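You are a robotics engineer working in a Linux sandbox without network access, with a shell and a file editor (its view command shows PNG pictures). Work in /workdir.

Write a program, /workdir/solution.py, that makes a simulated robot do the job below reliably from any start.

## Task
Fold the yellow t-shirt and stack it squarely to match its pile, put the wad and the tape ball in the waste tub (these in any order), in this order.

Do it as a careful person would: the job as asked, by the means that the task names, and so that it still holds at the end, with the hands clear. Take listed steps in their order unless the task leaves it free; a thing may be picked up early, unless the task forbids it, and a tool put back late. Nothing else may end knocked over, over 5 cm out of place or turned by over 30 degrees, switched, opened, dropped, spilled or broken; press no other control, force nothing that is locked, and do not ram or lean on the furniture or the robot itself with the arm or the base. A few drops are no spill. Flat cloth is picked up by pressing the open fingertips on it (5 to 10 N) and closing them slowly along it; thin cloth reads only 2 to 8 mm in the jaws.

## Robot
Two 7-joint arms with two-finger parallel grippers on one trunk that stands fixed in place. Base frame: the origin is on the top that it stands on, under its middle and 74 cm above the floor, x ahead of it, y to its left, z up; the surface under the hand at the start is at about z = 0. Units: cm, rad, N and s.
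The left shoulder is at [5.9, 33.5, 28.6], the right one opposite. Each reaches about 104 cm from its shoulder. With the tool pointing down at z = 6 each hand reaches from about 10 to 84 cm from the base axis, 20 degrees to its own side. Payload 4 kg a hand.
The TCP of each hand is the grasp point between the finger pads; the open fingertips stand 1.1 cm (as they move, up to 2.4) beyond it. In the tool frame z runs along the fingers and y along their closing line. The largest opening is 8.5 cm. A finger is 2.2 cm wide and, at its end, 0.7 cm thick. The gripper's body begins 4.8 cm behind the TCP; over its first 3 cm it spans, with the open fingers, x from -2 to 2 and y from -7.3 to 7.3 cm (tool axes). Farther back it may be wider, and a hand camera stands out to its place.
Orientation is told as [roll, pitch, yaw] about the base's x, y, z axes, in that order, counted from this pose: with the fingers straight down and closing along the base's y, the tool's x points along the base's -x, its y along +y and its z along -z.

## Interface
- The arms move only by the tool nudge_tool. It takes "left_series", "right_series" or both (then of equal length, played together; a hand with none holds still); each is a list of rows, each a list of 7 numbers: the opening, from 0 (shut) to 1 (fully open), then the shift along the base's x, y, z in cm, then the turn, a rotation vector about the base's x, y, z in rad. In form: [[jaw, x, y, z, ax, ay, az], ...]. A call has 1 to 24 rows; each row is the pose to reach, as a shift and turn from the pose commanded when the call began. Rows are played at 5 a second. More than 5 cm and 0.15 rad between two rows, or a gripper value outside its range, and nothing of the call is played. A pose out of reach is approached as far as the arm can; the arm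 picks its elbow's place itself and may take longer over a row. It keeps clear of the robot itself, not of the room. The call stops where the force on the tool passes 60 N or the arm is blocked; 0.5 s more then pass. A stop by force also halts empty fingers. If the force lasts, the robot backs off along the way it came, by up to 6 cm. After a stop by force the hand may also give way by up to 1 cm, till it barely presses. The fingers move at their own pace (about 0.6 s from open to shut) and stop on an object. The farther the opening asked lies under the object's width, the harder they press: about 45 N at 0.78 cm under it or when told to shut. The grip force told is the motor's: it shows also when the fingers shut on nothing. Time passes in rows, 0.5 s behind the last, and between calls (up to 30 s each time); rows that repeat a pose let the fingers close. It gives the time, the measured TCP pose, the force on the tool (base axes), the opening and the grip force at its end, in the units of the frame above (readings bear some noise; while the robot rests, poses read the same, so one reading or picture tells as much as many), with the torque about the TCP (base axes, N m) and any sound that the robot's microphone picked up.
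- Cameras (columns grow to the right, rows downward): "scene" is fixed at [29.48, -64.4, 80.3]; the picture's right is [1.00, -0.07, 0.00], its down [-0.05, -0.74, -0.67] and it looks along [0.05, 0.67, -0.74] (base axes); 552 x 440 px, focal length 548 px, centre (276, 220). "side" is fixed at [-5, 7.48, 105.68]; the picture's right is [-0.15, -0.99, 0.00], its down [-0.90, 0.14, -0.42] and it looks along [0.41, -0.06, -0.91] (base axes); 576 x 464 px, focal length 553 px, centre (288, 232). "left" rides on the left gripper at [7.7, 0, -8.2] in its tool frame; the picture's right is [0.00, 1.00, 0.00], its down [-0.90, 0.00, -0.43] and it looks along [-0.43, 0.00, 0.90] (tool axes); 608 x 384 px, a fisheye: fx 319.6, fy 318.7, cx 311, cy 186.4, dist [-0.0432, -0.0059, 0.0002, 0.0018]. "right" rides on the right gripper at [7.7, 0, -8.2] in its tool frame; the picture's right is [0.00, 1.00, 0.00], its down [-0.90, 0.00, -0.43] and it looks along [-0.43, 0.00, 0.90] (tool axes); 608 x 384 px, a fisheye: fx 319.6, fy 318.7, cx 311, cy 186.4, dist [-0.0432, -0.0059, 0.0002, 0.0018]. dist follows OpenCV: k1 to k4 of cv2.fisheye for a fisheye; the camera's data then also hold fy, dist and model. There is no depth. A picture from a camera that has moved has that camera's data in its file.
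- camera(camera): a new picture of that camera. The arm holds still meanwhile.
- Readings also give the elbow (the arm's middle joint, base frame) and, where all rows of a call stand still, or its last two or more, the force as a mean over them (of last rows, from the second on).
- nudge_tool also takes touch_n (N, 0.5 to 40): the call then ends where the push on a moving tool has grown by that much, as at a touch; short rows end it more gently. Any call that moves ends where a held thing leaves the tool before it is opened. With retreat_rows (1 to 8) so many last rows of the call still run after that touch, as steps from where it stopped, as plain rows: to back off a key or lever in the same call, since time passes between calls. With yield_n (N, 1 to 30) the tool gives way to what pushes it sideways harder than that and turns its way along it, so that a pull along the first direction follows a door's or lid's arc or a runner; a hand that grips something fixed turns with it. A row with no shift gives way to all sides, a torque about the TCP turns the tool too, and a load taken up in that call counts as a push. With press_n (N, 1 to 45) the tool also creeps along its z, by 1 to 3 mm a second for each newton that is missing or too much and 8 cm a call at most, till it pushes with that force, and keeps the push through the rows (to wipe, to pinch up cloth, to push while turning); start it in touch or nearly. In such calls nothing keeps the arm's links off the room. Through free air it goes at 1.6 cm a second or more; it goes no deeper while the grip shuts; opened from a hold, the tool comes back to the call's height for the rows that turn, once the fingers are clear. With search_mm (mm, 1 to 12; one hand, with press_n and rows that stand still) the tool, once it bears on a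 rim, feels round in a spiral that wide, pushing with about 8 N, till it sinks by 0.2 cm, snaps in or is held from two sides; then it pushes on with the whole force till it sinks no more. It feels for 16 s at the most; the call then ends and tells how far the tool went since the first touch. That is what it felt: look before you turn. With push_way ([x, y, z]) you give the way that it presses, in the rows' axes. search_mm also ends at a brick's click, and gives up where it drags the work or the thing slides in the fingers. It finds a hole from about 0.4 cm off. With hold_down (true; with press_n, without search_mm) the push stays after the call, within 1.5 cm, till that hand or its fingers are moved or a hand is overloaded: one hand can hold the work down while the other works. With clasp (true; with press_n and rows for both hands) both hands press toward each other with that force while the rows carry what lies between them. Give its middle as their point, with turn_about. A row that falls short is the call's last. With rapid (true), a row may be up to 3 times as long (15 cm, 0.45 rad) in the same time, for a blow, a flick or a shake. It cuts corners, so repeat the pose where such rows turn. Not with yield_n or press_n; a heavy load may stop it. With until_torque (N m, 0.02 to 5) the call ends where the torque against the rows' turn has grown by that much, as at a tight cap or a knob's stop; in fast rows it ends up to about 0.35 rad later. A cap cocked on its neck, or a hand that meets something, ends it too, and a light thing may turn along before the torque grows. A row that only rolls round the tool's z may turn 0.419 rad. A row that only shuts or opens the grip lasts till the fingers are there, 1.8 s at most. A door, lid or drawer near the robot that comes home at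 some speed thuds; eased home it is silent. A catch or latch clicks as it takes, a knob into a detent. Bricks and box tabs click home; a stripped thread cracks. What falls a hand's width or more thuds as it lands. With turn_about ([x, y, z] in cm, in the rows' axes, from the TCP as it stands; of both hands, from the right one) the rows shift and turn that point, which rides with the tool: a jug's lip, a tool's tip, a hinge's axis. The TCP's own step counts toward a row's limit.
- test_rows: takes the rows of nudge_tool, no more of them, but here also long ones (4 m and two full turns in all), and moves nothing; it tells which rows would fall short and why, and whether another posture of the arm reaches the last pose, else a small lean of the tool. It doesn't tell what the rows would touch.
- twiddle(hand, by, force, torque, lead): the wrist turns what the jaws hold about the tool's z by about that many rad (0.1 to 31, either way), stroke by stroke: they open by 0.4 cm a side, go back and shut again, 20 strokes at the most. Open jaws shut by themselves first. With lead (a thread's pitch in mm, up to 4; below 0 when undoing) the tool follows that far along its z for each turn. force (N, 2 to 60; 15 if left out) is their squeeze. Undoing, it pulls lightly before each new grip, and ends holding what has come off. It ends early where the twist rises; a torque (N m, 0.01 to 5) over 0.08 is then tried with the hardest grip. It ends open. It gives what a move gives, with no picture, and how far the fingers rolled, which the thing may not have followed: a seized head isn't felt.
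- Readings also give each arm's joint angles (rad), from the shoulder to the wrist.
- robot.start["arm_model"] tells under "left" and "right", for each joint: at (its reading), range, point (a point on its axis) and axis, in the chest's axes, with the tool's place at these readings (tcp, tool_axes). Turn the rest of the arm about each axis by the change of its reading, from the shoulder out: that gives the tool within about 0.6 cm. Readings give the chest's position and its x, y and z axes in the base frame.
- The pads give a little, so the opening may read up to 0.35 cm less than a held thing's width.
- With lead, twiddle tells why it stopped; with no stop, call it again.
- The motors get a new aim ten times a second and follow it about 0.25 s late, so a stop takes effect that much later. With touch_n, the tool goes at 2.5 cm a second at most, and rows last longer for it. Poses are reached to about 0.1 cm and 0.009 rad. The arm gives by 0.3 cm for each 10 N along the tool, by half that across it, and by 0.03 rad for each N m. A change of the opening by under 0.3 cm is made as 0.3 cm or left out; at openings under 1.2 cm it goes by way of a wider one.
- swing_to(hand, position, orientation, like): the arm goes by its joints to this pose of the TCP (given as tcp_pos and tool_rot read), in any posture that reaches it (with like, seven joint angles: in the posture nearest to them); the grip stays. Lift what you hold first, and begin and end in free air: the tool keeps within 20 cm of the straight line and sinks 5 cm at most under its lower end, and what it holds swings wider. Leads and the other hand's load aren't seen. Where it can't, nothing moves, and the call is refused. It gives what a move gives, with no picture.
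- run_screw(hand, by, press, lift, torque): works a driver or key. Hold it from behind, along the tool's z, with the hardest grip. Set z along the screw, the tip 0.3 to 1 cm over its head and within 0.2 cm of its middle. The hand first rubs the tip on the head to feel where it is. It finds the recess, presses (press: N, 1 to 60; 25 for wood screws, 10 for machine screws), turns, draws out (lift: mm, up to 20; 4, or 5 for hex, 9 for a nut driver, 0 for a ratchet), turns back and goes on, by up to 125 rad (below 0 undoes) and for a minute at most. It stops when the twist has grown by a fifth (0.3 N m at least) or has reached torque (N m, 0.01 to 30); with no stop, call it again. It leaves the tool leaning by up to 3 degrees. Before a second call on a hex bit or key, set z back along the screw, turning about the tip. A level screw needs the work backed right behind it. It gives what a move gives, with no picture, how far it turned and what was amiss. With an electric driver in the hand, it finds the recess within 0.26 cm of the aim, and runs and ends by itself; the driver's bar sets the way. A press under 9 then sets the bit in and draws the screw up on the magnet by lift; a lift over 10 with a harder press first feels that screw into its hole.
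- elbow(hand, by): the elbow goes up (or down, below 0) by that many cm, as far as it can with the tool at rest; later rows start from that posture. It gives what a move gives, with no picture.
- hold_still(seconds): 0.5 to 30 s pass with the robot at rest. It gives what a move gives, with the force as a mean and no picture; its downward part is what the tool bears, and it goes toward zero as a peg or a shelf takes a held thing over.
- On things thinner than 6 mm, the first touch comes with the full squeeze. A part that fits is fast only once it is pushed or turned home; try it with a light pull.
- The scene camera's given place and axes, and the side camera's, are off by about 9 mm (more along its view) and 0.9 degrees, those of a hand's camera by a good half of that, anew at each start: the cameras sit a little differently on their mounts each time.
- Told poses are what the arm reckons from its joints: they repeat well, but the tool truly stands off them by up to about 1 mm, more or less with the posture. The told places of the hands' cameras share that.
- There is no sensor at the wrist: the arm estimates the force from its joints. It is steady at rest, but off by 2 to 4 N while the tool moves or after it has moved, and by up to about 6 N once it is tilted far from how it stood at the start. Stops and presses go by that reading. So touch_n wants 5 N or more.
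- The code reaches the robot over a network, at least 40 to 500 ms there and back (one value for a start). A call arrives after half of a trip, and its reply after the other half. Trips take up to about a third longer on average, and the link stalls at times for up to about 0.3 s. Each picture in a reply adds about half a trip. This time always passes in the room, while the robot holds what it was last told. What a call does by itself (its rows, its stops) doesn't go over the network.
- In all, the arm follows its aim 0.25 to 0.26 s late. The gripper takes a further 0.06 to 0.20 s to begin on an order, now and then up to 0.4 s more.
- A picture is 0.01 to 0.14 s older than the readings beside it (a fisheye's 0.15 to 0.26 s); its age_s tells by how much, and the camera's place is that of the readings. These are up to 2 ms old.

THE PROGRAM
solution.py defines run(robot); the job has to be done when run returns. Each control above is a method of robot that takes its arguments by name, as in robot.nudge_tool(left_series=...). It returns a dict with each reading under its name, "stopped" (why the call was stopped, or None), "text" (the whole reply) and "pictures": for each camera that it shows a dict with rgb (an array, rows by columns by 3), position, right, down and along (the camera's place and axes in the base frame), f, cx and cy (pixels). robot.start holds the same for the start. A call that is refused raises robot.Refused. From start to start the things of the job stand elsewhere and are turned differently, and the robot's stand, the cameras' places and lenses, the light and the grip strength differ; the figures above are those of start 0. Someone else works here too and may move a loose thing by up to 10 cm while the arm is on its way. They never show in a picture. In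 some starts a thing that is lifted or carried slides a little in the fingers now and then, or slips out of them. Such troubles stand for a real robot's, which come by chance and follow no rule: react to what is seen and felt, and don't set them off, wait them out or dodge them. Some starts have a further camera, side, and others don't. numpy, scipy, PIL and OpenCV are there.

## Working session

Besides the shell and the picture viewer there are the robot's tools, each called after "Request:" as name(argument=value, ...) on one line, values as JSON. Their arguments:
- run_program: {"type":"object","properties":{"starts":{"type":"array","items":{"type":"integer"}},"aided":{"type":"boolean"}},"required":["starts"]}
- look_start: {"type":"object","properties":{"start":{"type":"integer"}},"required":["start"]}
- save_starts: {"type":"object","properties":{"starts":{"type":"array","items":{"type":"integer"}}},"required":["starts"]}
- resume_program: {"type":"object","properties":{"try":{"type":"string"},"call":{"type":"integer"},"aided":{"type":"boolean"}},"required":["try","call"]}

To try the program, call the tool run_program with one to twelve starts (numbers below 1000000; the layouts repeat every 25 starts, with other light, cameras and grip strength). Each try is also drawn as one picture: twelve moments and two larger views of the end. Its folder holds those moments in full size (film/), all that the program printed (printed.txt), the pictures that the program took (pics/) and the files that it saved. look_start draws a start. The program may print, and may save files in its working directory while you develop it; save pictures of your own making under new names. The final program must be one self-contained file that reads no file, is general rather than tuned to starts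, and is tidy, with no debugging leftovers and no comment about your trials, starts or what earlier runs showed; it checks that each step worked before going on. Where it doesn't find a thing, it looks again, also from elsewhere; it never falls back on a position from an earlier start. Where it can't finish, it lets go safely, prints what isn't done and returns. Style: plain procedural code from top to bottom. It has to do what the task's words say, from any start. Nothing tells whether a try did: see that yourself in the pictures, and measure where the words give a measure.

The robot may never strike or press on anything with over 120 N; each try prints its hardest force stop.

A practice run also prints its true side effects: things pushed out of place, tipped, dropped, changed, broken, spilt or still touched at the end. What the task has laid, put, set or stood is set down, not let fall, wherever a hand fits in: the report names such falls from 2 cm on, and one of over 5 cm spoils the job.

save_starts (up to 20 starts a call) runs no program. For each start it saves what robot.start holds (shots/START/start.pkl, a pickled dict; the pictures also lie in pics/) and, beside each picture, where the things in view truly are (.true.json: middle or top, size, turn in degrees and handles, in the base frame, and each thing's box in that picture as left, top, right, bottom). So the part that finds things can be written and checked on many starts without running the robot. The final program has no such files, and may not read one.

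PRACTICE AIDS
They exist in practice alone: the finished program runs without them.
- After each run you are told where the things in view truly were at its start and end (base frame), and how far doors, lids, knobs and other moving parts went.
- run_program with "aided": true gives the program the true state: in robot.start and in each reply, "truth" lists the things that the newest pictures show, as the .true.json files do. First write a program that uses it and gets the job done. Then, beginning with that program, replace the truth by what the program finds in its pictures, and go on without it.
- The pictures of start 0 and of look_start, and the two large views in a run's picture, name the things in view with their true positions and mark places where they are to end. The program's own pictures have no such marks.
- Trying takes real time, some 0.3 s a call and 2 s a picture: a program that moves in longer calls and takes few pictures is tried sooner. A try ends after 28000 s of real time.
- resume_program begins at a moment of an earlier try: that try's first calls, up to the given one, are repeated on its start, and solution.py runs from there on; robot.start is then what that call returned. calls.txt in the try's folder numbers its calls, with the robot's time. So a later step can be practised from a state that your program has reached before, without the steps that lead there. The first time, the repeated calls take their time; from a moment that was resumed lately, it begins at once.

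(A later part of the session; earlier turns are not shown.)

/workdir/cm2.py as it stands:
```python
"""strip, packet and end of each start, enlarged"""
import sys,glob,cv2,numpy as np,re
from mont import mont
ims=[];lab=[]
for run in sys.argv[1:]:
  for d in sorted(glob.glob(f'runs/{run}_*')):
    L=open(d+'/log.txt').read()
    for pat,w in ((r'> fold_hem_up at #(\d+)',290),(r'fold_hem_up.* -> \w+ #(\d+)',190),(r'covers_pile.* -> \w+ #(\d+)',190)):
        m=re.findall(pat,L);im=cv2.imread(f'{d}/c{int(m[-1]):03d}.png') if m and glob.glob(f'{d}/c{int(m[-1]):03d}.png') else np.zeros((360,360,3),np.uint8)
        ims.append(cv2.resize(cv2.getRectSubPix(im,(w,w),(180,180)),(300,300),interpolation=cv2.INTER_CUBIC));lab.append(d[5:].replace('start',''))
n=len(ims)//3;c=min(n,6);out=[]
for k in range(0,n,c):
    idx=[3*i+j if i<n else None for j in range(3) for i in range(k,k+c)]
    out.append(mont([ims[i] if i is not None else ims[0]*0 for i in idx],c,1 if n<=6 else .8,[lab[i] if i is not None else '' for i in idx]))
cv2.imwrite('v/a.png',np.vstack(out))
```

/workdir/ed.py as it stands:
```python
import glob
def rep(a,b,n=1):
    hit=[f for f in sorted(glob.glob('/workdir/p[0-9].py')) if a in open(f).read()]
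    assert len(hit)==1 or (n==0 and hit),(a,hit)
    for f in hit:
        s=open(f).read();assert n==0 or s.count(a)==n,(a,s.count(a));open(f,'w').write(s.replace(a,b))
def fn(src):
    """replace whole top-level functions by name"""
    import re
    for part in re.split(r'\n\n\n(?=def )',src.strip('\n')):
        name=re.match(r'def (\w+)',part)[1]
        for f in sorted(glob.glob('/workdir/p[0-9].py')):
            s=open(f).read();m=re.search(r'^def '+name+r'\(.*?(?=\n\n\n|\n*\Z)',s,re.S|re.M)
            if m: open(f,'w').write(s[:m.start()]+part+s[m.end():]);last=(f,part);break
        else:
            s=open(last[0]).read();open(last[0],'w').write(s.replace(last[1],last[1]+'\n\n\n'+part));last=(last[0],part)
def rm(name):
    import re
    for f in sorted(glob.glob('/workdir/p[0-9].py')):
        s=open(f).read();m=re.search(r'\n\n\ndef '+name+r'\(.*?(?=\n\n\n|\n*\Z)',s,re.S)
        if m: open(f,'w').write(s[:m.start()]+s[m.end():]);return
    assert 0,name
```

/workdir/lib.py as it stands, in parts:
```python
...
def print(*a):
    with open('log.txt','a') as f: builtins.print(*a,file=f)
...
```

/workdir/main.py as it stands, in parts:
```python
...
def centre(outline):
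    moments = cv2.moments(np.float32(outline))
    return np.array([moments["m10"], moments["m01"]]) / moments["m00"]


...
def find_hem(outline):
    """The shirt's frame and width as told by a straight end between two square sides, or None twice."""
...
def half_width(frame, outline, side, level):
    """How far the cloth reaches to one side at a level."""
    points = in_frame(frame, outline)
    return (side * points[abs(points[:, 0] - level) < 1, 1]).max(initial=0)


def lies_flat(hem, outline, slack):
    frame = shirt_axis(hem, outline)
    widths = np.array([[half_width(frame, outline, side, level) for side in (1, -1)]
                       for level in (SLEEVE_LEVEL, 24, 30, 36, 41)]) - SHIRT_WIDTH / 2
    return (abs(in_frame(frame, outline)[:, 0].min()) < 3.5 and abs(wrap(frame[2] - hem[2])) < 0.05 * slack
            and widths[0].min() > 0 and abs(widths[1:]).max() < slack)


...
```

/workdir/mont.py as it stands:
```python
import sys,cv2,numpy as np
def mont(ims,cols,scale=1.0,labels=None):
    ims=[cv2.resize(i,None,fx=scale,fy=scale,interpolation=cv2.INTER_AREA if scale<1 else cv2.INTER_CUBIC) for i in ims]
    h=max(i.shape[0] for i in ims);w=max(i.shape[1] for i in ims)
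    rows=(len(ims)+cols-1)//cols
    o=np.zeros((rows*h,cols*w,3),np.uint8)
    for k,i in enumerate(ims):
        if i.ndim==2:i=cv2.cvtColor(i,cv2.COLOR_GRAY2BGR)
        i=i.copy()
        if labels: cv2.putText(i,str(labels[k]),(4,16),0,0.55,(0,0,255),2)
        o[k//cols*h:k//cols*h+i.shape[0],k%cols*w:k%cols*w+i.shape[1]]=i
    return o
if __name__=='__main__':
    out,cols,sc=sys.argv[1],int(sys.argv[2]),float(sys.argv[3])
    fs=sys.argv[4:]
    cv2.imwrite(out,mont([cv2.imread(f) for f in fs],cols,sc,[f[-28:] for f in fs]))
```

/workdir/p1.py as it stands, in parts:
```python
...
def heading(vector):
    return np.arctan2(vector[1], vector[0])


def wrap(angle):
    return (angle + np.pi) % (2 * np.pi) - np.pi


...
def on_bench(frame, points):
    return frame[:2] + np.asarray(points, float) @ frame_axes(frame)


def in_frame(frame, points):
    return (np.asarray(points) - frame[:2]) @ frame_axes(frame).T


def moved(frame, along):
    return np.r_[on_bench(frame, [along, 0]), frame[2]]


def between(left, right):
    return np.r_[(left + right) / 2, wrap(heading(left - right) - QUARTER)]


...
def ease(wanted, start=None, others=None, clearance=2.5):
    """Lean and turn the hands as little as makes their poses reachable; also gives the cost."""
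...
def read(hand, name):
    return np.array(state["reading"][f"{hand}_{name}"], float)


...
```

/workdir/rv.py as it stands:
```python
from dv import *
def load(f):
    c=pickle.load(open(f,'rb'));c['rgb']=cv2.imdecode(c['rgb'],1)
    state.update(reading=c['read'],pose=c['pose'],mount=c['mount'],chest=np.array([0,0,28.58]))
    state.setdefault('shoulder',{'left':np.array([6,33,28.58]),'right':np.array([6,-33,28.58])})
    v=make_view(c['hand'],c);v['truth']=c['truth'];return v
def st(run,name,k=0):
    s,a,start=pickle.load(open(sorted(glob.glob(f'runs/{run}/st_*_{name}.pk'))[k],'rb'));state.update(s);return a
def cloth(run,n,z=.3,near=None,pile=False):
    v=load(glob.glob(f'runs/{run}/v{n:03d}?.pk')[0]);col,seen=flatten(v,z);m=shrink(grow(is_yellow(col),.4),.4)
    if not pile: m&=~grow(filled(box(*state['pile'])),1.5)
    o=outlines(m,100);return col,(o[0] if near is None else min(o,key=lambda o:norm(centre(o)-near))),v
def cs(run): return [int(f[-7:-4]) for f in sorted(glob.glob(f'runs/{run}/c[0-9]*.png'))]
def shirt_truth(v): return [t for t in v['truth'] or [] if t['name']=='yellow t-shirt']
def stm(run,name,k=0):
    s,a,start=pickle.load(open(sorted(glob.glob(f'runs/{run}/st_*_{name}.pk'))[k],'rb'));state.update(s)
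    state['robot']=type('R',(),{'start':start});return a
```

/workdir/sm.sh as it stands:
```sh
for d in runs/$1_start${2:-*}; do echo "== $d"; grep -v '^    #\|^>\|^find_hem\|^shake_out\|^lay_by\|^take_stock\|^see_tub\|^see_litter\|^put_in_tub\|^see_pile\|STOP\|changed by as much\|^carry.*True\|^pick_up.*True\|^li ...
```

Request:
run_program(starts=[37,43,14,15,19,20], aided=true)

```text
start 37: the program ran to its end; ended at 512 s after 114 calls; force stops 0; side effects: none; picture: runs/034_start37/film.png
truly, at the start (base frame, cm): yellow t-shirt middle [9.7, -13.9, 3.2], its own corners (two of the hem, then the upper outer ends) [[4.0, -8.3, 0.1], [9.5, -13.1, 0.1], [5.7, -24.2, 0.1], [11.7, -4.6, 0.1]], the middle of its top edge [13.6, -21.6, 0.5], 21% lying open; wad middle [44.6, 10.9, 1.8], turned 140.0 degrees; waste tub top [57.1, 38.7, 0.4], turned -135.0 degrees; tape ball middle [56.5, 21.5, 1.7], turned 14.0 degrees; returned parcel middle [58.4, -8.9, 3.0], turned -136.0 degrees; folded yellow t-shirt middle [33.3, 32.7, 3.1], turned -111.0 degrees; folded yellow t-shirt middle [33.2, 33.0, 1.0], turned -113.0 degrees; returned parcel middle [38.6, -28.7, 3.8], turned -134.0 degrees; waste tub middle [57.1, 38.7, 3.0], turned -135.0 degrees; returned parcel middle [77.5, 10.2, 5.0], turned -133.0 degrees
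truly, at the end (base frame, cm): yellow t-shirt middle [33.0, 32.9, 5.4], its own corners (two of the hem, then the upper outer ends) [[45.3, 39.3, 3.0], [38.0, 25.4, 5.5], [31.1, 29.5, 5.4], [37.3, 35.3, 4.9]], the middle of its top edge [43.9, 28.1, 4.1], 31% lying open; wad middle [44.6, 10.9, 1.8], turned 140.0 degrees; waste tub top [57.1, 38.7, 0.4], turned -135.0 degrees; tape ball middle [56.5, 21.5, 1.7], turned 14.0 degrees; folded yellow t-shirt middle [33.3, 32.7, 3.1], turned -111.0 degrees; folded yellow t-shirt middle [33.2, 33.0, 1.0], turned -113.0 degrees

start 43: the program ran to its end; ended at 527 s after 117 calls; force stops 0; side effects: none; picture: runs/034_start43/film.png
truly, at the start (base frame, cm): yellow t-shirt middle [9.1, -13.4, 3.2], its own corners (two of the hem, then the upper outer ends) [[3.3, -8.0, 0.1], [8.9, -12.7, 0.1], [5.2, -23.8, 0.1], [11.0, -4.2, 0.1]], the middle of its top edge [13.2, -21.1, 0.5], 20% lying open; wad middle [47.8, 20.5, 1.8], turned 116.0 degrees; waste tub top [57.1, 38.7, 0.4], turned -135.0 degrees; tape ball middle [58.5, 10.4, 1.7], turned -163.0 degrees; folded yellow t-shirt middle [30.6, 34.5, 3.1], turned -118.0 degrees; folded yellow t-shirt middle [31.0, 35.2, 1.0], turned -120.0 degrees; waste tub middle [57.1, 38.7, 3.0], turned -135.0 degrees; returned parcel middle [58.4, -8.9, 3.0], turned -136.0 degrees; returned parcel middle [38.6, -28.7, 3.8], turned -134.0 degrees
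truly, at the end (base frame, cm): yellow t-shirt middle [30.3, 34.8, 5.5], its own corners (two of the hem, then the upper outer ends) [[41.1, 36.2, 4.8], [32.4, 26.1, 5.4], [30.1, 28.9, 6.2], [37.7, 39.3, 5.8]], the middle of its top edge [41.7, 30.1, 3.8], 31% lying open; wad middle [47.8, 20.5, 1.8], turned 116.0 degrees; waste tub top [57.1, 38.7, 0.4], turned -135.0 degrees; tape ball middle [58.5, 10.4, 1.7], turned -163.0 degrees; returned parcel middle [38.6, -28.7, 3.8], turned -134.0 degrees; returned parcel middle [58.4, -8.9, 3.0], turned -136.0 degrees; folded yellow t-shirt middle [30.6, 34.5, 3.1], turned -118.0 degrees; folded yellow t-shirt middle [31.0, 35.2, 1.0], turned -120.0 degrees; returned parcel middle [19.5, -47.8, 2.8], turned -133.0 degrees
          ^^^^^^^^^^^^^^^^^^^^^^^^^^^
KeyError: 'dev abort'

start 14: the program ran to its end; ended at 396 s after 97 calls; force stops 0; side effects: none; picture: runs/034_start14/film.png
truly, at the start (base frame, cm): yellow t-shirt middle [41.5, -28.4, 3.2], its own corners (two of the hem, then the upper outer ends) [[33.6, -27.9, 0.1], [40.9, -28.0, 0.1], [45.3, -38.8, 0.1], [36.9, -20.1, 0.1]], the middle of its top edge [49.6, -31.6, 0.5], 21% lying open; wad middle [47.9, 13.1, 1.8], turned -18.0 degrees; waste tub top [38.0, 42.7, 0.4], turned -90.0 degrees; tape ball middle [57.7, 19.2, 1.7], turned 73.0 degrees; folded yellow t-shirt middle [21.8, 14.9, 3.1], turned -86.0 degrees; returned parcel middle [72.6, -18.0, 3.8], turned -89.0 degrees; folded yellow t-shirt middle [21.9, 15.4, 1.0], turned -88.0 degrees; waste tub middle [38.0, 42.7, 3.0], turned -90.0 degrees; returned parcel middle [72.6, 10.0, 3.0], turned -91.0 degrees
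truly, at the end (base frame, cm): yellow t-shirt middle [21.6, 15.6, 5.5], its own corners (two of the hem, then the upper outer ends) [[30.5, 20.9, 5.4], [31.3, 9.7, 4.7], [23.5, 10.9, 5.1], [23.6, 19.2, 6.4]], the middle of its top edge [32.7, 17.6, 4.3], 28% lying open; wad middle [47.9, 13.1, 1.8], turned -18.0 degrees; waste tub top [38.0, 42.7, 0.4], turned -90.0 degrees; tape ball middle [57.7, 19.2, 1.7], turned 73.0 degrees; returned parcel middle [72.6, -45.0, 2.8], turned -88.0 degrees; returned parcel middle [72.6, -18.0, 3.8], turned -89.0 degrees; folded yellow t-shirt middle [21.8, 14.9, 3.1], turned -86.0 degrees; green shorts middle [30.1, -64.2, 4.0], its own corners (two of the hem, then the upper outer ends) [[35.8, -82.6, 3.3], [37.3, -80.8, 4.2], [45.4, -69.4, 3.3], [45.3, -70.5, 4.3]], the middle of its top edge [46.1, -51.5, 4.9], 33% lying open; folded yellow t-shirt middle [21.9, 15.4, 1.0], turned -88.0 degrees; folded green shorts middle [32.4, -66.9, 2.4], turned -89.0 degrees; folded green shorts middle [30.5, -67.2, 0.8], turned -91.0 degrees

start 15: the program ran to its end; ended at 445 s after 99 calls; force stops 0; side effects: none; picture: runs/034_start15/film.png
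truly, at the start (base frame, cm): yellow t-shirt middle [34.5, -28.7, 3.2], its own corners (two of the hem, then the upper outer ends) [[26.6, -28.3, 0.1], [33.9, -28.3, 0.1], [38.4, -39.0, 0.1], [29.8, -20.5, 0.1]], the middle of its top edge [42.6, -31.8, 0.5], 20% lying open; wad middle [51.0, 19.1, 1.8], turned 14.0 degrees; waste tub top [38.0, 42.7, 0.4], turned -90.0 degrees; tape ball middle [53.9, 7.9, 1.7], turned 165.0 degrees; folded yellow t-shirt middle [22.4, 11.5, 3.1], turned -72.0 degrees; folded yellow t-shirt middle [22.3, 12.2, 1.0], turned -75.0 degrees; returned parcel middle [72.6, -18.0, 3.8], turned -89.0 degrees; waste tub middle [38.0, 42.7, 3.0], turned -90.0 degrees; returned parcel middle [72.6, 10.0, 3.0], turned -91.0 degrees
truly, at the end (base frame, cm): yellow t-shirt middle [21.8, 11.1, 5.5], its own corners (two of the hem, then the upper outer ends) [[27.3, 18.9, 4.7], [29.4, 7.9, 5.7], [27.7, 6.2, 5.6], [21.5, 14.7, 5.9]], the middle of its top edge [34.3, 14.0, 3.7], 31% lying open; wad middle [51.0, 19.1, 1.8], turned 14.0 degrees; waste tub top [38.0, 42.7, 0.4], turned -90.0 degrees; tape ball middle [53.9, 7.9, 1.7], turned 165.0 degrees; returned parcel middle [72.6, -45.0, 2.8], turned -88.0 degrees; returned parcel middle [72.6, -18.0, 3.8], turned -89.0 degrees; green shorts middle [30.1, -64.2, 4.0], its own corners (two of the hem, then the upper outer ends) [[35.8, -82.6, 3.3], [37.3, -80.8, 4.2], [45.4, -69.4, 3.3], [45.3, -70.5, 4.3]], the middle of its top edge [46.1, -51.5, 4.9], 33% lying open; folded yellow t-shirt middle [22.4, 11.5, 3.1], turned -73.0 degrees; folded green shorts middle [32.4, -66.9, 2.4], turned -89.0 degrees; folded yellow t-shirt middle [22.3, 12.2, 1.0], turned -75.0 degrees; folded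 green shorts middle [30.5, -67.2, 0.8], turned -91.0 degrees

start 19: the program ran to its end; ended at 404 s after 99 calls; force stops 0; side effects: none; picture: runs/034_start19/film.png
truly, at the start (base frame, cm): yellow t-shirt middle [42.4, -27.9, 3.2], its own corners (two of the hem, then the upper outer ends) [[34.6, -28.6, 0.1], [41.8, -27.5, 0.1], [47.8, -37.6, 0.1], [36.7, -20.4, 0.1]], the middle of its top edge [50.9, -29.8, 0.5], 21% lying open; wad middle [58.3, 23.2, 1.8], turned -110.0 degrees; waste tub top [38.0, 42.7, 0.4], turned -90.0 degrees; tape ball middle [49.2, 22.8, 1.7], turned 156.0 degrees; folded yellow t-shirt middle [30.0, 19.3, 3.1], turned -108.0 degrees; folded yellow t-shirt middle [29.9, 19.9, 1.0], turned -111.0 degrees; waste tub middle [38.0, 42.7, 3.0], turned -90.0 degrees; returned parcel middle [72.6, 37.0, 5.0], turned -88.0 degrees; returned parcel middle [72.6, 10.0, 3.0], turned -91.0 degrees
truly, at the end (base frame, cm): yellow t-shirt middle [29.2, 20.2, 5.5], its own corners (two of the hem, then the upper outer ends) [[38.6, 22.2, 6.1], [36.4, 11.9, 4.6], [28.8, 15.4, 5.2], [34.1, 23.0, 5.1]], the middle of its top edge [40.0, 18.2, 4.3], 28% lying open; wad middle [58.3, 23.2, 1.8], turned -110.0 degrees; waste tub top [38.0, 42.7, 0.4], turned -90.0 degrees; tape ball middle [49.2, 22.8, 1.7], turned 156.0 degrees; returned parcel middle [72.6, -45.0, 2.8], turned -88.0 degrees; returned parcel middle [72.6, -18.0, 3.8], turned -89.0 degrees; folded yellow t-shirt middle [30.0, 19.3, 3.1], turned -108.0 degrees; green shorts middle [30.0, -64.2, 4.0], its own corners (two of the hem, then the upper outer ends) [[35.7, -82.6, 3.3], [37.3, -80.8, 4.2], [45.3, -69.5, 3.3], [45.3, -70.5, 4.3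]], the middle of its top edge [46.1, -51.5, 4.9], 33% lying open; folded yellow t-shirt middle [29.9, 19.9, 1.0], turned -111.0 degrees; folded green shorts middle [32.4, -66.9, 2.4], turned -89.0 degrees; folded green shorts middle [30.4, -67.2, 0.8], turned -91.0 degrees

start 20: the program ran to its end; ended at 448 s after 99 calls; force stops 0; side effects: none; picture: runs/034_start20/film.png
truly, at the start (base frame, cm): yellow t-shirt middle [30.0, -23.8, 3.2], its own corners (two of the hem, then the upper outer ends) [[22.2, -24.9, 0.1], [29.3, -23.5, 0.1], [35.8, -33.2, 0.1], [23.9, -16.6, 0.1]], the middle of its top edge [38.6, -25.3, 0.5], 20% lying open; wad middle [48.1, 18.4, 1.8], turned 43.0 degrees; waste tub top [33.0, 47.7, 0.4], turned -90.0 degrees; tape ball middle [40.1, 32.7, 1.7], turned -175.0 degrees; returned parcel middle [67.6, 42.0, 5.0], turned -88.0 degrees; waste tub middle [33.0, 47.7, 3.0], turned -90.0 degrees; returned parcel middle [67.6, -13.0, 3.8], turned -89.0 degrees; folded yellow t-shirt middle [25.6, 16.4, 3.1], turned -80.0 degrees; returned parcel middle [67.6, 15.0, 3.0], turned -91.0 degrees
truly, at the end (base frame, cm): yellow t-shirt middle [24.5, 17.2, 5.5], its own corners (two of the hem, then the upper outer ends) [[32.4, 23.5, 5.0], [32.2, 12.0, 6.0], [28.9, 12.1, 6.3], [28.3, 24.9, 5.4]], the middle of its top edge [35.7, 20.6, 4.3], 29% lying open; wad middle [48.1, 18.4, 1.8], turned 43.0 degrees; waste tub top [33.0, 47.7, 0.4], turned -90.0 degrees; tape ball middle [40.1, 32.7, 1.7], turned -175.0 degrees; returned parcel middle [67.6, -40.0, 2.8], turned -88.0 degrees; returned parcel middle [67.6, -13.0, 3.8], turned -89.0 degrees; green shorts middle [25.0, -59.2, 4.0], its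 own corners (two of the hem, then the upper outer ends) [[30.7, -77.6, 3.3], [32.3, -75.8, 4.2], [40.3, -64.4, 3.3], [40.3, -65.5, 4.3]], the middle of its top edge [41.1, -46.5, 4.9], 33% lying open; folded yellow t-shirt middle [25.6, 16.4, 3.1], turned -79.0 degrees; folded green shorts middle [27.4, -61.9, 2.4], turned -89.0 degrees; folded green shorts middle [25.4, -62.2, 0.8], turned -91.0 degrees; folded yellow t-shirt middle [25.6, 17.3, 1.0], turned -82.0 degrees; returned parcel middle [67.6, -67.0, 5.5], turned -91.0 degrees
```

```bash
cd /workdir; bash sm.sh 034; rm v/a.png; python cm2.py 034
```

```text
== runs/034_start14
best_place [ 13.15 -28. 0.23] #12;pinch True #17 [0.59, 0.32];lies_flat False #27;best_place [18.08 -2.51 -0.67] #27;pinch True #32 [0.63, 0.53];lies_flat True #43;spread_shirt [17.61 -2.63 -0.65] #43;pinch True #48 [0.59, 0.45];fold_side True #55;pinch True #60 [0.56, 0.24];fold_side True #67;pinch True #72 [0.56, 0.63];fold_hem_up True #78;scoop<5> -> True #89 [0.77, 0.88];turn_onto_pile True #93;covers_pile True #97;END wall 1114;
== runs/034_start15
best_place [ 13.07 -29.18 0.21] #12;pinch True #17 [0.72, 0.56];lies_flat False #27;best_place [ 16.62 -32.33 0.71] #27;pinch True #32 [0.64, 0.6];lies_flat True #44;spread_shirt [ 16.43 -32.31 0.72] #44;pinch True #49 [0.32, 0.72];fold_side True #56;pinch True #61 [0.64, 0.4];fold_side True #68;pinch True #73 [0.6, 0.68];fold_hem_up True #79;scoop<5> -> True #90 [0.8, 0.84];turn_onto_pile True #94;covers_pile True #99;END wall 1168;
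== runs/034_start19
best_place [ 13.07 -28.68 0.21] #11;pinch True #16 [0.56, 0.4];lies_flat False #26;best_place [14. 0. -0.7] #26;pinch True #31 [0.4, 0.48];lies_flat True #43;spread_shirt [13.97 0.27 -0.7 ] #43;pinch True #49 [0.64, 0.44];fold_side True #56;pinch True #61 [0.72, 0.24];fold_side True #68;pinch True #73 [0.44, 0.4];fold_hem_up True #79;scoop<5> -> True #90 [0.8, 0.8];turn_onto_pile True #94;covers_pile True #99;END wall 1124;
== runs/034_start20
best_place [ 8.34 -27.43 0.39] #12;pinch True #17 [0.32, 0.41];lies_flat False #27;best_place [14.42 -0.49 -0.73] #27;pinch True #33 [0.41, 0.43];lies_flat True #45;spread_shirt [13. -1.48 -0.68] #45;pinch True #50 [0.32, 0.32];fold_side True #57;pinch True #62 [0.61, 0.23];fold_side True #69;pinch True #74 [0.41, 0.43];fold_hem_up True #80;scoop<5> -> True #91 [0.81, 0.64];turn_onto_pile True #95;covers_pile True #99;END wall 1188;
== runs/034_start37
best_place [38.86 17.5 -2.14] #11;pinch True #16 [0.25, 0.33];lies_flat False #34;best_place [35. 16. -2.09] #34;pinch True #41 [0.53, 0.45];lies_flat True #52;spread_shirt [34.65 16.24 -2.09] #52;pinch True #57 [0.47, 0.25];fold_side True #64;pinch True #70 [0.55, 0.25];fold_side True #78;pinch True #85 [0.72, 0.53];fold_hem_up True #92;scoop<5> -> True #105 [0.65, 0.75];turn_onto_pile True #109;covers_pile True #114;END wall 1371;
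== runs/034_start43
best_place [ 2.34 -4.95 0.26] #11;pinch True #16 [0.25, 0.4];lies_flat False #32;best_place [31.2 22.14 -1.9 ] #32;pinch True #37 [0.6, 0.33];lies_flat True #57;spread_shirt [28.87 23.09 -1.88] #57;pinch True #62 [0.68, 0.33];fold_side True #69;pinch True #75 [0.35, 0.4];fold_side True #83;pinch True #89 [0.53, 0.4];fold_hem_up True #96;scoop<5> -> True #109 [0.75, 0.85];turn_onto_pile True #113;covers_pile False #117;KeyError: 'dev abort';;END wall 1402;
```

View /workdir/v/a.png

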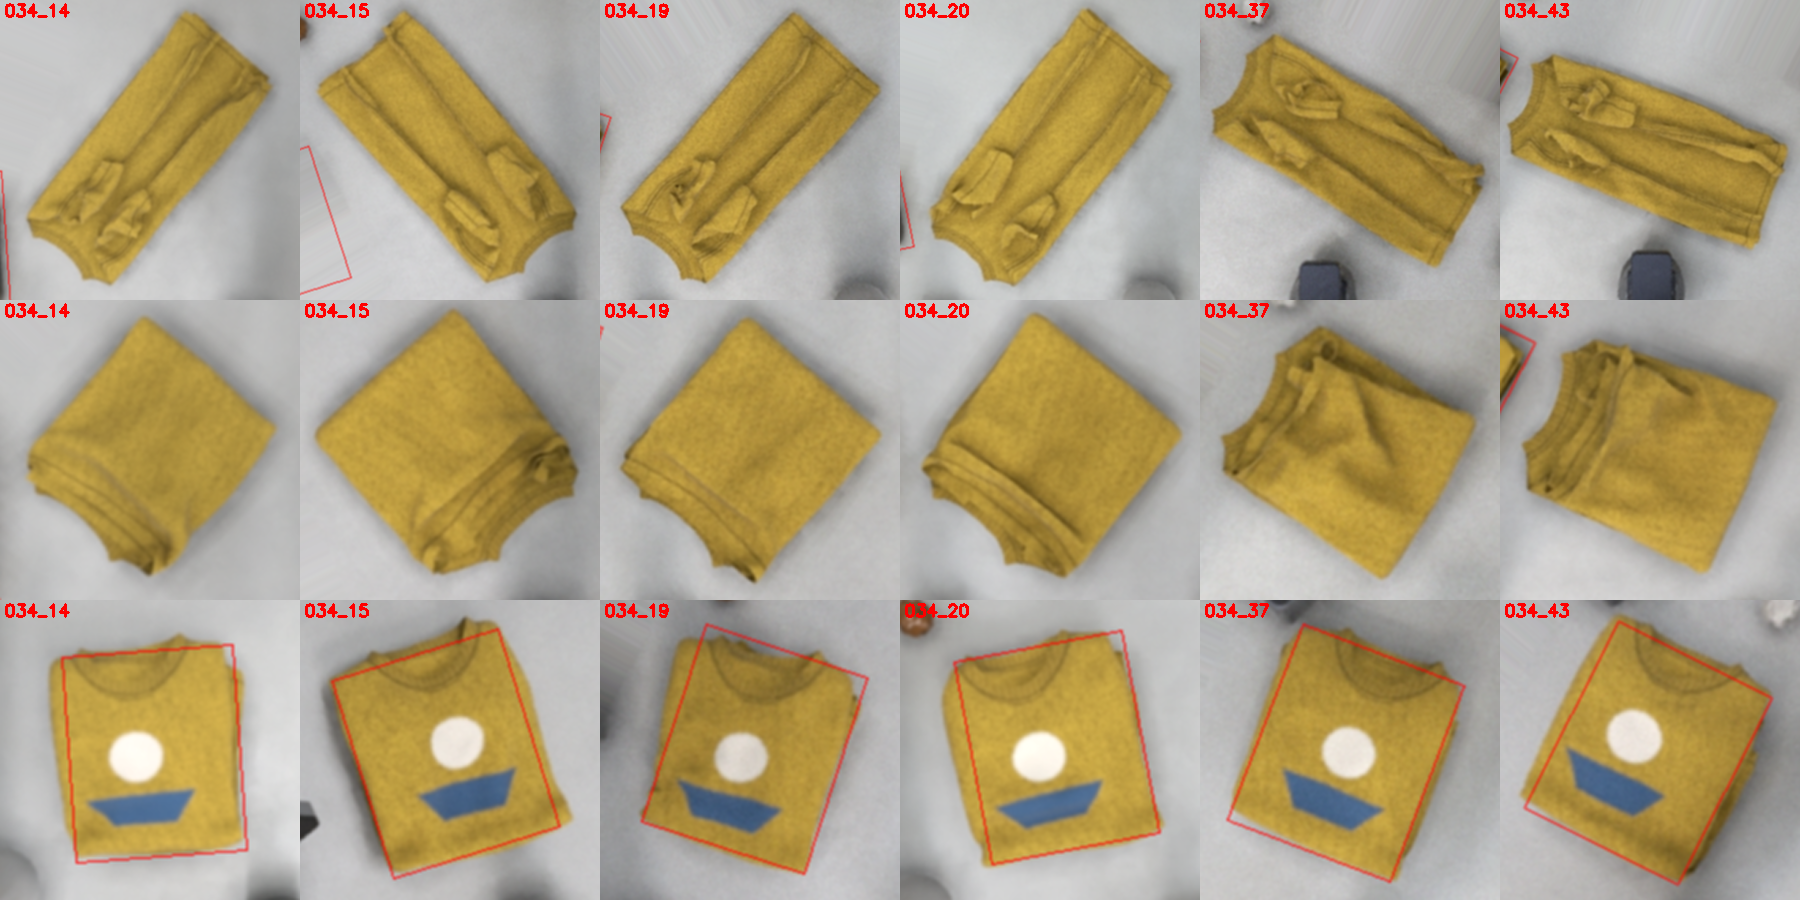

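```bash
cd /workdir && cat > t27.py <<'E'
from rv import *
import re
np.set_printoptions(precision=1)
def truths(run,name,upto=999):
    out=[]
    for f in sorted(glob.glob(f'runs/{run}/v*.pk')):
        if int(f[-7:-4])<=upto: out+=[x for x in pickle.load(open(f,'rb'))['truth'] or [] if x['name']==name]
    return out
if __name__=='__main__':
 for r in sys.argv[1:]:
  for d in sorted(glob.glob(f'runs/{r}*')):
    run=d[5:];L=open(d+'/log.txt').read()
    if 'covers_pile' not in L: continue
    frame=st(run,'turn_onto_pile')[0];near=centre(state['shirt']);st(run,'covers_pile');pile,size=state['pile']
    ways=state['folds'][-1][0];n=int(re.findall(r'scoop.*#(\d+)',L)[-1])
    g0=between(ways['left'][0,:2],ways['right'][0,:2]);g1=between(ways['left'][-1,:2],ways['right'][-1,:2])
    a=truths(run,'yellow t-shirt',n)[-1];b=truths(run,'yellow t-shirt')[-1]
    p=[x for x in truths(run,'folded yellow t-shirt') if list(x.values())[1][2]>2][-1]
    if 0: print(p)
    tp=np.r_[list(p.values())[1][:2],np.radians([v for k,v in p.items() if 'turn' in k or 'yaw' in k][0]+90)]
    def cn(t,f):
        c=in_frame(f,np.array(t['corners'])[:,:2]);return c[np.argsort(np.arctan2(*(c-c.mean(0)).T[::-1]))].ravel()
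    print(run[1:3],run[9:].ljust(2),'pile err',in_frame(tp,pile[:2]),f'{np.degrees(wrap(pile[2]-tp[2])):.1f}',size,'| before neck',in_frame(g0,a['neck'][:2]),'c',in_frame(g0,a['centre'][:2]),'| after neck',in_frame(g1,b['neck'][:2]),'c',in_frame(g1,b['centre'][:2]),'| true',cn(b,tp),in_frame(tp,b['neck'][:2]),b['top_z'])
E
python t27.py 026 027 034 | sed 's/  */ /g; s/\[ /[/g; s/ \]/]/g'
```

```text
26 33 pile err [-0. -0.] 1.0 [21.8 17.9] | before neck [-21.9 0.7] c [-10.1 0.8] | after neck [20.8 1.] c [8.1 0.8] | true [-10.3 -8.4 11.6 -7.7 11.1 9.9 -10.7 8.8] [12. 1.1] 7.8
26 37 pile err [-0.3 0.2] 0.1 [22.1 18.3] | before neck [-21.7 0.1] c [-10. -0.2] | after neck [20.1 0.8] c [7.8 -0.] | true [-10.2 -8.9 11.1 -8. 10.8 8.7 -10.3 9.] [11.2 1.] 7.9
26 38 pile err [-0.2 0.2] -0.4 [21.8 18.1] | before neck [-20.9 0.8] c [-9.8 -0.] | after neck [19.5 1.4] c [7.9 0.2] | true [-10.3 -8.3 10.4 -7.5 10.4 10.5 -9.8 9.] [11. 1.6] 7.6
26 43 pile err [-0.1 0.1] 0.9 [22. 17.9] | before neck [-22.2 -1.7] c [-10.2 -0.3] | after neck [19.8 -1.2] c [7.6 -0.4] | true [-10.4 -8.9 10.7 -8.9 10.1 8.8 -10.5 8.5] [11. -0.9] 8.4
26 9 pile err [-0.2 0.1] -0.2 [21.6 17.9] | before neck [-21.3 0.9] c [-10. -0.1] | after neck [20.2 1.3] c [7.9 0.1] | true [-10.5 -8.2 11.3 -7.7 11. 9.1 -10.6 8.4] [11.6 1.3] 7.6
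27 10 pile err [-0.1 -0.1] 0.5 [21.8 17.9] | before neck [-21.7 1.3] c [-10.2 0.2] | after neck [19.9 1.7] c [7.3 0.6] | true [-10.8 -9.4 10.6 -8.3 10.5 9.8 -10.6 9.6] [11.3 1.7] 7.4
27 33 pile err [-0.1 0.] 1.0 [21.9 18.] | before neck [-21.8 1.2] c [-10.1 0.3] | after neck [19.9 1.7] c [7.7 0.6] | true [-10.1 -8.7 11.1 -7.8 10.6 9.9 -10.5 8.5] [11.1 1.9] 8.2
27 7 pile err [-0.1 0.] 0.0 [21.3 17.7] | before neck [-20.9 -0.4] c [-9.9 0.] | after neck [19.9 0.6] c [8. 0.6] | true [-9.7 -8.9 11.7 -7.2 10.8 9.2 -9.6 8.7] [11.7 0.6] 7.5
34 14 pile err [-0.1 0.] 0.0 [21.7 17.9] | before neck [-21. 0.8] c [-10.2 0.2] | after neck [19.3 1.9] c [8.1 0.7] | true [-9.5 -8.1 10.8 -7.8 9.8 10.3 -10.1 8.6] [11.1 1.9] 7.4
34 15 pile err [-0.1 0.1] 0.4 [21.9 18.3] | before neck [-21.8 -1.5] c [-10.2 -0.3] | after neck [20.8 -1.2] c [8. -0.3] | true [-10.1 -9.6 11.8 -9. 10.8 9.7 -9.8 9.3] [12.1 -1.1] 7.6
34 19 pile err [-0.3 0.2] -0.1 [21.8 18.] | before neck [-20.9 0.2] c [-10.3 0.1] | after neck [18.4 1.9] c [7.5 0.4] | true [-10.7 -8.5 10.4 -6.9 8.8 10.7 -10.7 8.8] [9.9 2.] 7.5
34 20 pile err [-0.3 0.1] -0.4 [21.8 18.] | before neck [-21.1 1.] c [-10.1 0.2] | after neck [19.4 2.1] c [7.8 0.8] | true [-10.1 -9.3 10.7 -7.3 11.4 7.8 -10.5 9.7] [10.7 2.2] 7.4
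34 37 pile err [-0.3 0.2] 0.1 [22.1 18.3] | before neck [-21.2 -1.3] c [-10.3 -0.3] | after neck [20.2 -0.7] c [8.3 -0.1] | true [-10.7 -9.2 11. -8.4 10.6 9.3 -9.8 9.] [11.5 -0.5] 7.4
34 43 pile err [-0.1 0.1] 0.9 [22.1 18.1] | before neck [-21.9 -0.] c [-10.3 -0.1] | after neck [20.7 1.1] c [8.4 0.1] | true [-9.9 -9.7 11.5 -8.4 10.4 9.8 -10.2 9.2] [11.9 1.3] 7.5
```

```bash
cd /workdir && cat > t28.py <<'E'
from t27 import *
for r in sys.argv[1:]:
  for d in sorted(glob.glob(f'runs/{r}*')):
    run=d[5:];L=open(d+'/log.txt').read()
    if 'covers_pile' not in L: continue
    frame=st(run,'turn_onto_pile')[0];near=centre(state['shirt']);stm(run,'covers_pile');pile,size=state['pile']
    ways=state['folds'][-1][0];n=int(re.findall(r'scoop.*#(\d+)',L)[-1]);n0=int(re.findall(r'> fold_side at #(\d+)',L)[0])
    g0=between(ways['left'][0,:2],ways['right'][0,:2]);g1=between(ways['left'][-1,:2],ways['right'][-1,:2])
    a=truths(run,'yellow t-shirt',n)[-1];b=truths(run,'yellow t-shirt')[-1];f=truths(run,'yellow t-shirt',n0)[-1]
    P=in_frame(g0,state['shirt']);e=[P[abs(P[:,1]-y)<1,0].max() for y in(7,-7)]
    s=''
    for i in (0,-4,-1):
        q=ease({h:w[i] for h,w in ways.items()})[0];s+=' '+str(np.array([(q[h]-ways[h][i])[3:6] for h in HANDS]).ravel())
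    print(run[1:3],run[9:].ljust(2),'flat neck',in_frame(frame,f['neck'][:2]),f"turn {np.degrees(g1[2]-g0[2]):.0f} shift",in_frame(g1,g0[:2]).round(),'fold edge',np.array(e),f"delta {in_frame(g1,b['neck'][:2])[1]-in_frame(g0,a['neck'][:2])[1]:.1f}",s)
E
python t28.py 026 027 034 | sed 's/  */ /g; s/\[ /[/g; s/ \]/]/g; s/-0\. /0 /g; s/0\. /0 /g'; awk '/^scoop/{f=1} f{print} /^turn_onto/{f=0}' runs/034_start19/log.txt | cut -c1-200
```

```text
26 33 flat neck [2. 0.3] turn -45 shift [32. -25.] fold edge [-0.5 -0.] delta 0.3 [-0.1 0 0 0 0 0.] [0 0 0 0 0 0.] [0 0.1 0.5 0 0 0.3]
26 37 flat neck [2.1 0.8] turn 103 shift [12. -40.] fold edge [0 -0.1] delta 0.7 [0 0 0 0 0 0.] [0 0 0 -0.1 0.2 0.] [0 0 0 0 0 0.]
26 38 flat neck [2.9 -0.] turn 72 shift [30 -32.] fold edge [-0.3 -0.1] delta 0.7 [0 0 0 0 0 0.] [0 0 0 0 0 0.] [0 -0.1 -0.1 0 -0.2 -0.1]
26 43 flat neck [2.3 -0.9] turn 86 shift [18. -36.] fold edge [-0.3 -0.1] delta 0.5 [0 0 0 0 -0.1 0.] [0 0 0 -0.1 0.1 -0.] [0 0 0 0 -0.1 -0.]
26 9 flat neck [2.6 0.6] turn -52 shift [32. -22.] fold edge [-0.2 -0.3] delta 0.4 [-0.1 0 -0.1 0 0 0.] [0 0 0 0 0 0.] [0 0 0.5 0 0 0.4]
27 10 flat neck [2.2 0.8] turn -2 shift [5. -31.] fold edge [-0.1 -0.1] delta 0.4 [0 0 0 0 0 0.] [0 0 0 0 0 0.] [0 -0.2 0.4 0 0 0.1]
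27 33 flat neck [1.6 1.] turn -48 shift [32. -26.] fold edge [-0.3 -0.] delta 0.6 [-0.1 0 -0.1 0 0 0.] [0 0 0 0 0 0.] [0 0.1 0.5 0 0 0.3]
27 7 flat neck [2.4 0.7] turn 39 shift [15. -35.] fold edge [-0.1 -0.1] delta 1.0 [0 -0.1 -0.1 0 -0.2 -0.2] [0 0 0 0 0 0.] [0.1 -0.1 0.6 0 0 0.4]
34 14 flat neck [2.3 0.6] turn 44 shift [20 -34.] fold edge [-0.2 -0.4] delta 1.1 [0 0 0 0 -0.2 -0.2] [0 0 0 0 0 0.] [0 -0.1 0.5 0 0 0.3]
34 15 flat neck [2.6 -0.9] turn -23 shift [13. -30.] fold edge [-0.3 -0.1] delta 0.3 [-0.2 0 -0.1 0 0 0.] [0 0 0 0 0 0.] [0 -0.1 0.3 0 0 0.1]
34 19 flat neck [1.8 -0.] turn 23 shift [21. -32.] fold edge [0 -0.2] delta 1.7 [0 0 -0.1 0 -0.2 -0.2] [0 0 0 0 0 0.] [-0.1 -0.1 -0.2 0.1 0 0.1]
34 20 flat neck [2.7 0.3] turn 49 shift [9. -35.] fold edge [-0.1 -0.3] delta 1.2 [0 0 0 0 -0.2 -0.2] [0 0 0 0 0 0.] [0 -0.1 0.5 0 -0.1 0.1]
34 37 flat neck [2.3 -1.3] turn 102 shift [12. -39.] fold edge [-0.7 -0.] delta 0.6 [0 0 0 0 0 0.] [0 0 0 -0.1 0.2 0.] [0 0 0 0 0 0.]
34 43 flat neck [2.7 1.2] turn 87 shift [16. -36.] fold edge [-0.3 -0.1] delta 1.1 [0 0 0 -0.1 0 0.] [0 0 0 -0.1 0.1 -0.] [0 0 0 0 -0.1 -0.1]
scoop<5> -> True #90 wall=958 [0.8, 0.8]
    #91 nudge 24 t=379 | [36.5 10.9 30.5] F[-1. -0.  0.] w0.76 e[12. 29. 70.] j7 -1.5 | [28.9 -2.5 30.4] F[-1.  0. -1.] w0.72 e[  9. -31.  70.] j7 -3.0
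    #92 nudge 24 t=385 | [27.1 28.5 12.2] F[ 0. -1.  0.] w0.72 e[13. 31. 70.] j7 -0.9 | [22.3 13.8 12.1] F[2. 0. 0.] w0.72 e[ 11. -12.  64.] j7 -2.8
    #93 nudge 2 t=386 | [24.7 29.9  7.8] F[ 3.  0. 10.] w0.8 e[22. 38. 67.] j7 -0.3 | [19.5 14.7  7.7] F[2. 0. 2.] w0.72 e[10. -9. 63.] j7 -2.7
    #94 nudge 4 t=388 | [22.7 29.9 17.6] F[-0.  0. -0.] w3.0 e[ 2. 34. 71.] j7 -1.1 | [18.2 15.1 17.8] F[1. 0. 1.] w3.04 e[  9. -15.  66.] j7 -2.8
carry({left,right}, [-1.43  0.47]) -> True #94 wall=1101
turn_onto_pile([13.97  0.27 -0.7 ]) -> True #94 wall=1101
```

```bash
cd /workdir && python - <<'E'
from ed import *
fn('''
def shirt_axis(hem, outline):
    """The frame that runs from between the collar's tips to the middle of the hem."""
    level, across = in_frame(hem, outline).T
    collar = outline[[np.where(side * across > 0, level, np.inf).argmin() for side in (1, -1)]].mean(0)
    end = on_bench(hem, [SHIRT_LENGTH, 0])
    return moved(np.r_[end, heading(end - collar)], -SHIRT_LENGTH)
''')
E
cat > t29.py <<'E'
from t27 import *
for r in sys.argv[1:]:
  for d in sorted(glob.glob(f'runs/{r}*')):
    run=d[5:];L=open(d+'/log.txt').read()
    if 'fold_side' not in L: continue
    st(run,'fold_side');n0=int(re.findall(r'> fold_side at #(\d+)',L)[0]);f=truths(run,'yellow t-shirt',n0)[-1]
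    o=state['shirt'];hem,w=find_hem(o);frame=shirt_axis(hem,o)
    print(run[1:3],run[9:].ljust(2),in_frame(frame,f['neck'][:2]),f'{frame[2]-hem[2]:.3f}',lies_flat(hem,o,1.5),np.array([half_width(frame,o,1,l)-half_width(frame,o,-1,l) for l in(22,30,41)])/2)
E
python t29.py 024 026 027 034
```

```text
24 0  [ 2.1 -0. ] -0.025 True [ 0.4  0.2 -0. ]
24 1  [ 2.1 -0.2] 0.010 True [ 0.2  0.1 -0.2]
24 11 [1.6 0. ] 0.002 True [-0.  -0.1 -0.1]
24 13 [2.2 0. ] 0.016 True [-0.  -0.2 -0.3]
24 16 [ 1.4 -0.3] 0.004 True [0.1 0.  0. ]
26 33 [2.2 0.1] 0.003 True [0.3 0.2 0. ]
26 37 [2.2 0.3] 0.006 True [ 0.1 -0.3 -0.1]
26 38 [ 3.2 -0.1] 0.039 True [0.3 0.1 0.1]
26 43 [ 2.5 -0. ] 0.036 True [0.2 0.  0.1]
26 9  [2.4 0.1] 0.004 True [-0.1 -0.1 -0.2]
27 10 [2.2 0.2] -0.008 True [ 0.  -0.1 -0.2]
27 33 [ 1.5 -0. ] 0.004 True [-0.2 -0.2 -0.3]
27 37 [2.3 0.1] 0.002 True [ 0.1 -0.  -0.3]
27 43 [ 2.  -0.1] 0.037 True [ 0.2  0.1 -0.2]
27 5  [ 3.3 -0.2] 0.009 True [ 0.4  0.1 -0.5]
27 7  [2.3 0. ] -0.026 True [ 0.2  0.  -0.2]
34 14 [ 2.3 -0.3] -0.006 True [ 0.1 -0.  -0.1]
34 15 [ 2.6 -0.3] 0.042 True [ 0.2  0.1 -0.2]
34 19 [1.8 0.1] 0.005 True [ 0.3  0.  -0.1]
34 20 [ 2.7 -0.2] 0.022 True [ 0.3  0.  -0.2]
34 37 [2.3 0.1] 0.056 True [0.4 0.3 0.3]
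34 43 [ 2.7 -0. ] 0.026 True [0.2 0.  0.1]
```

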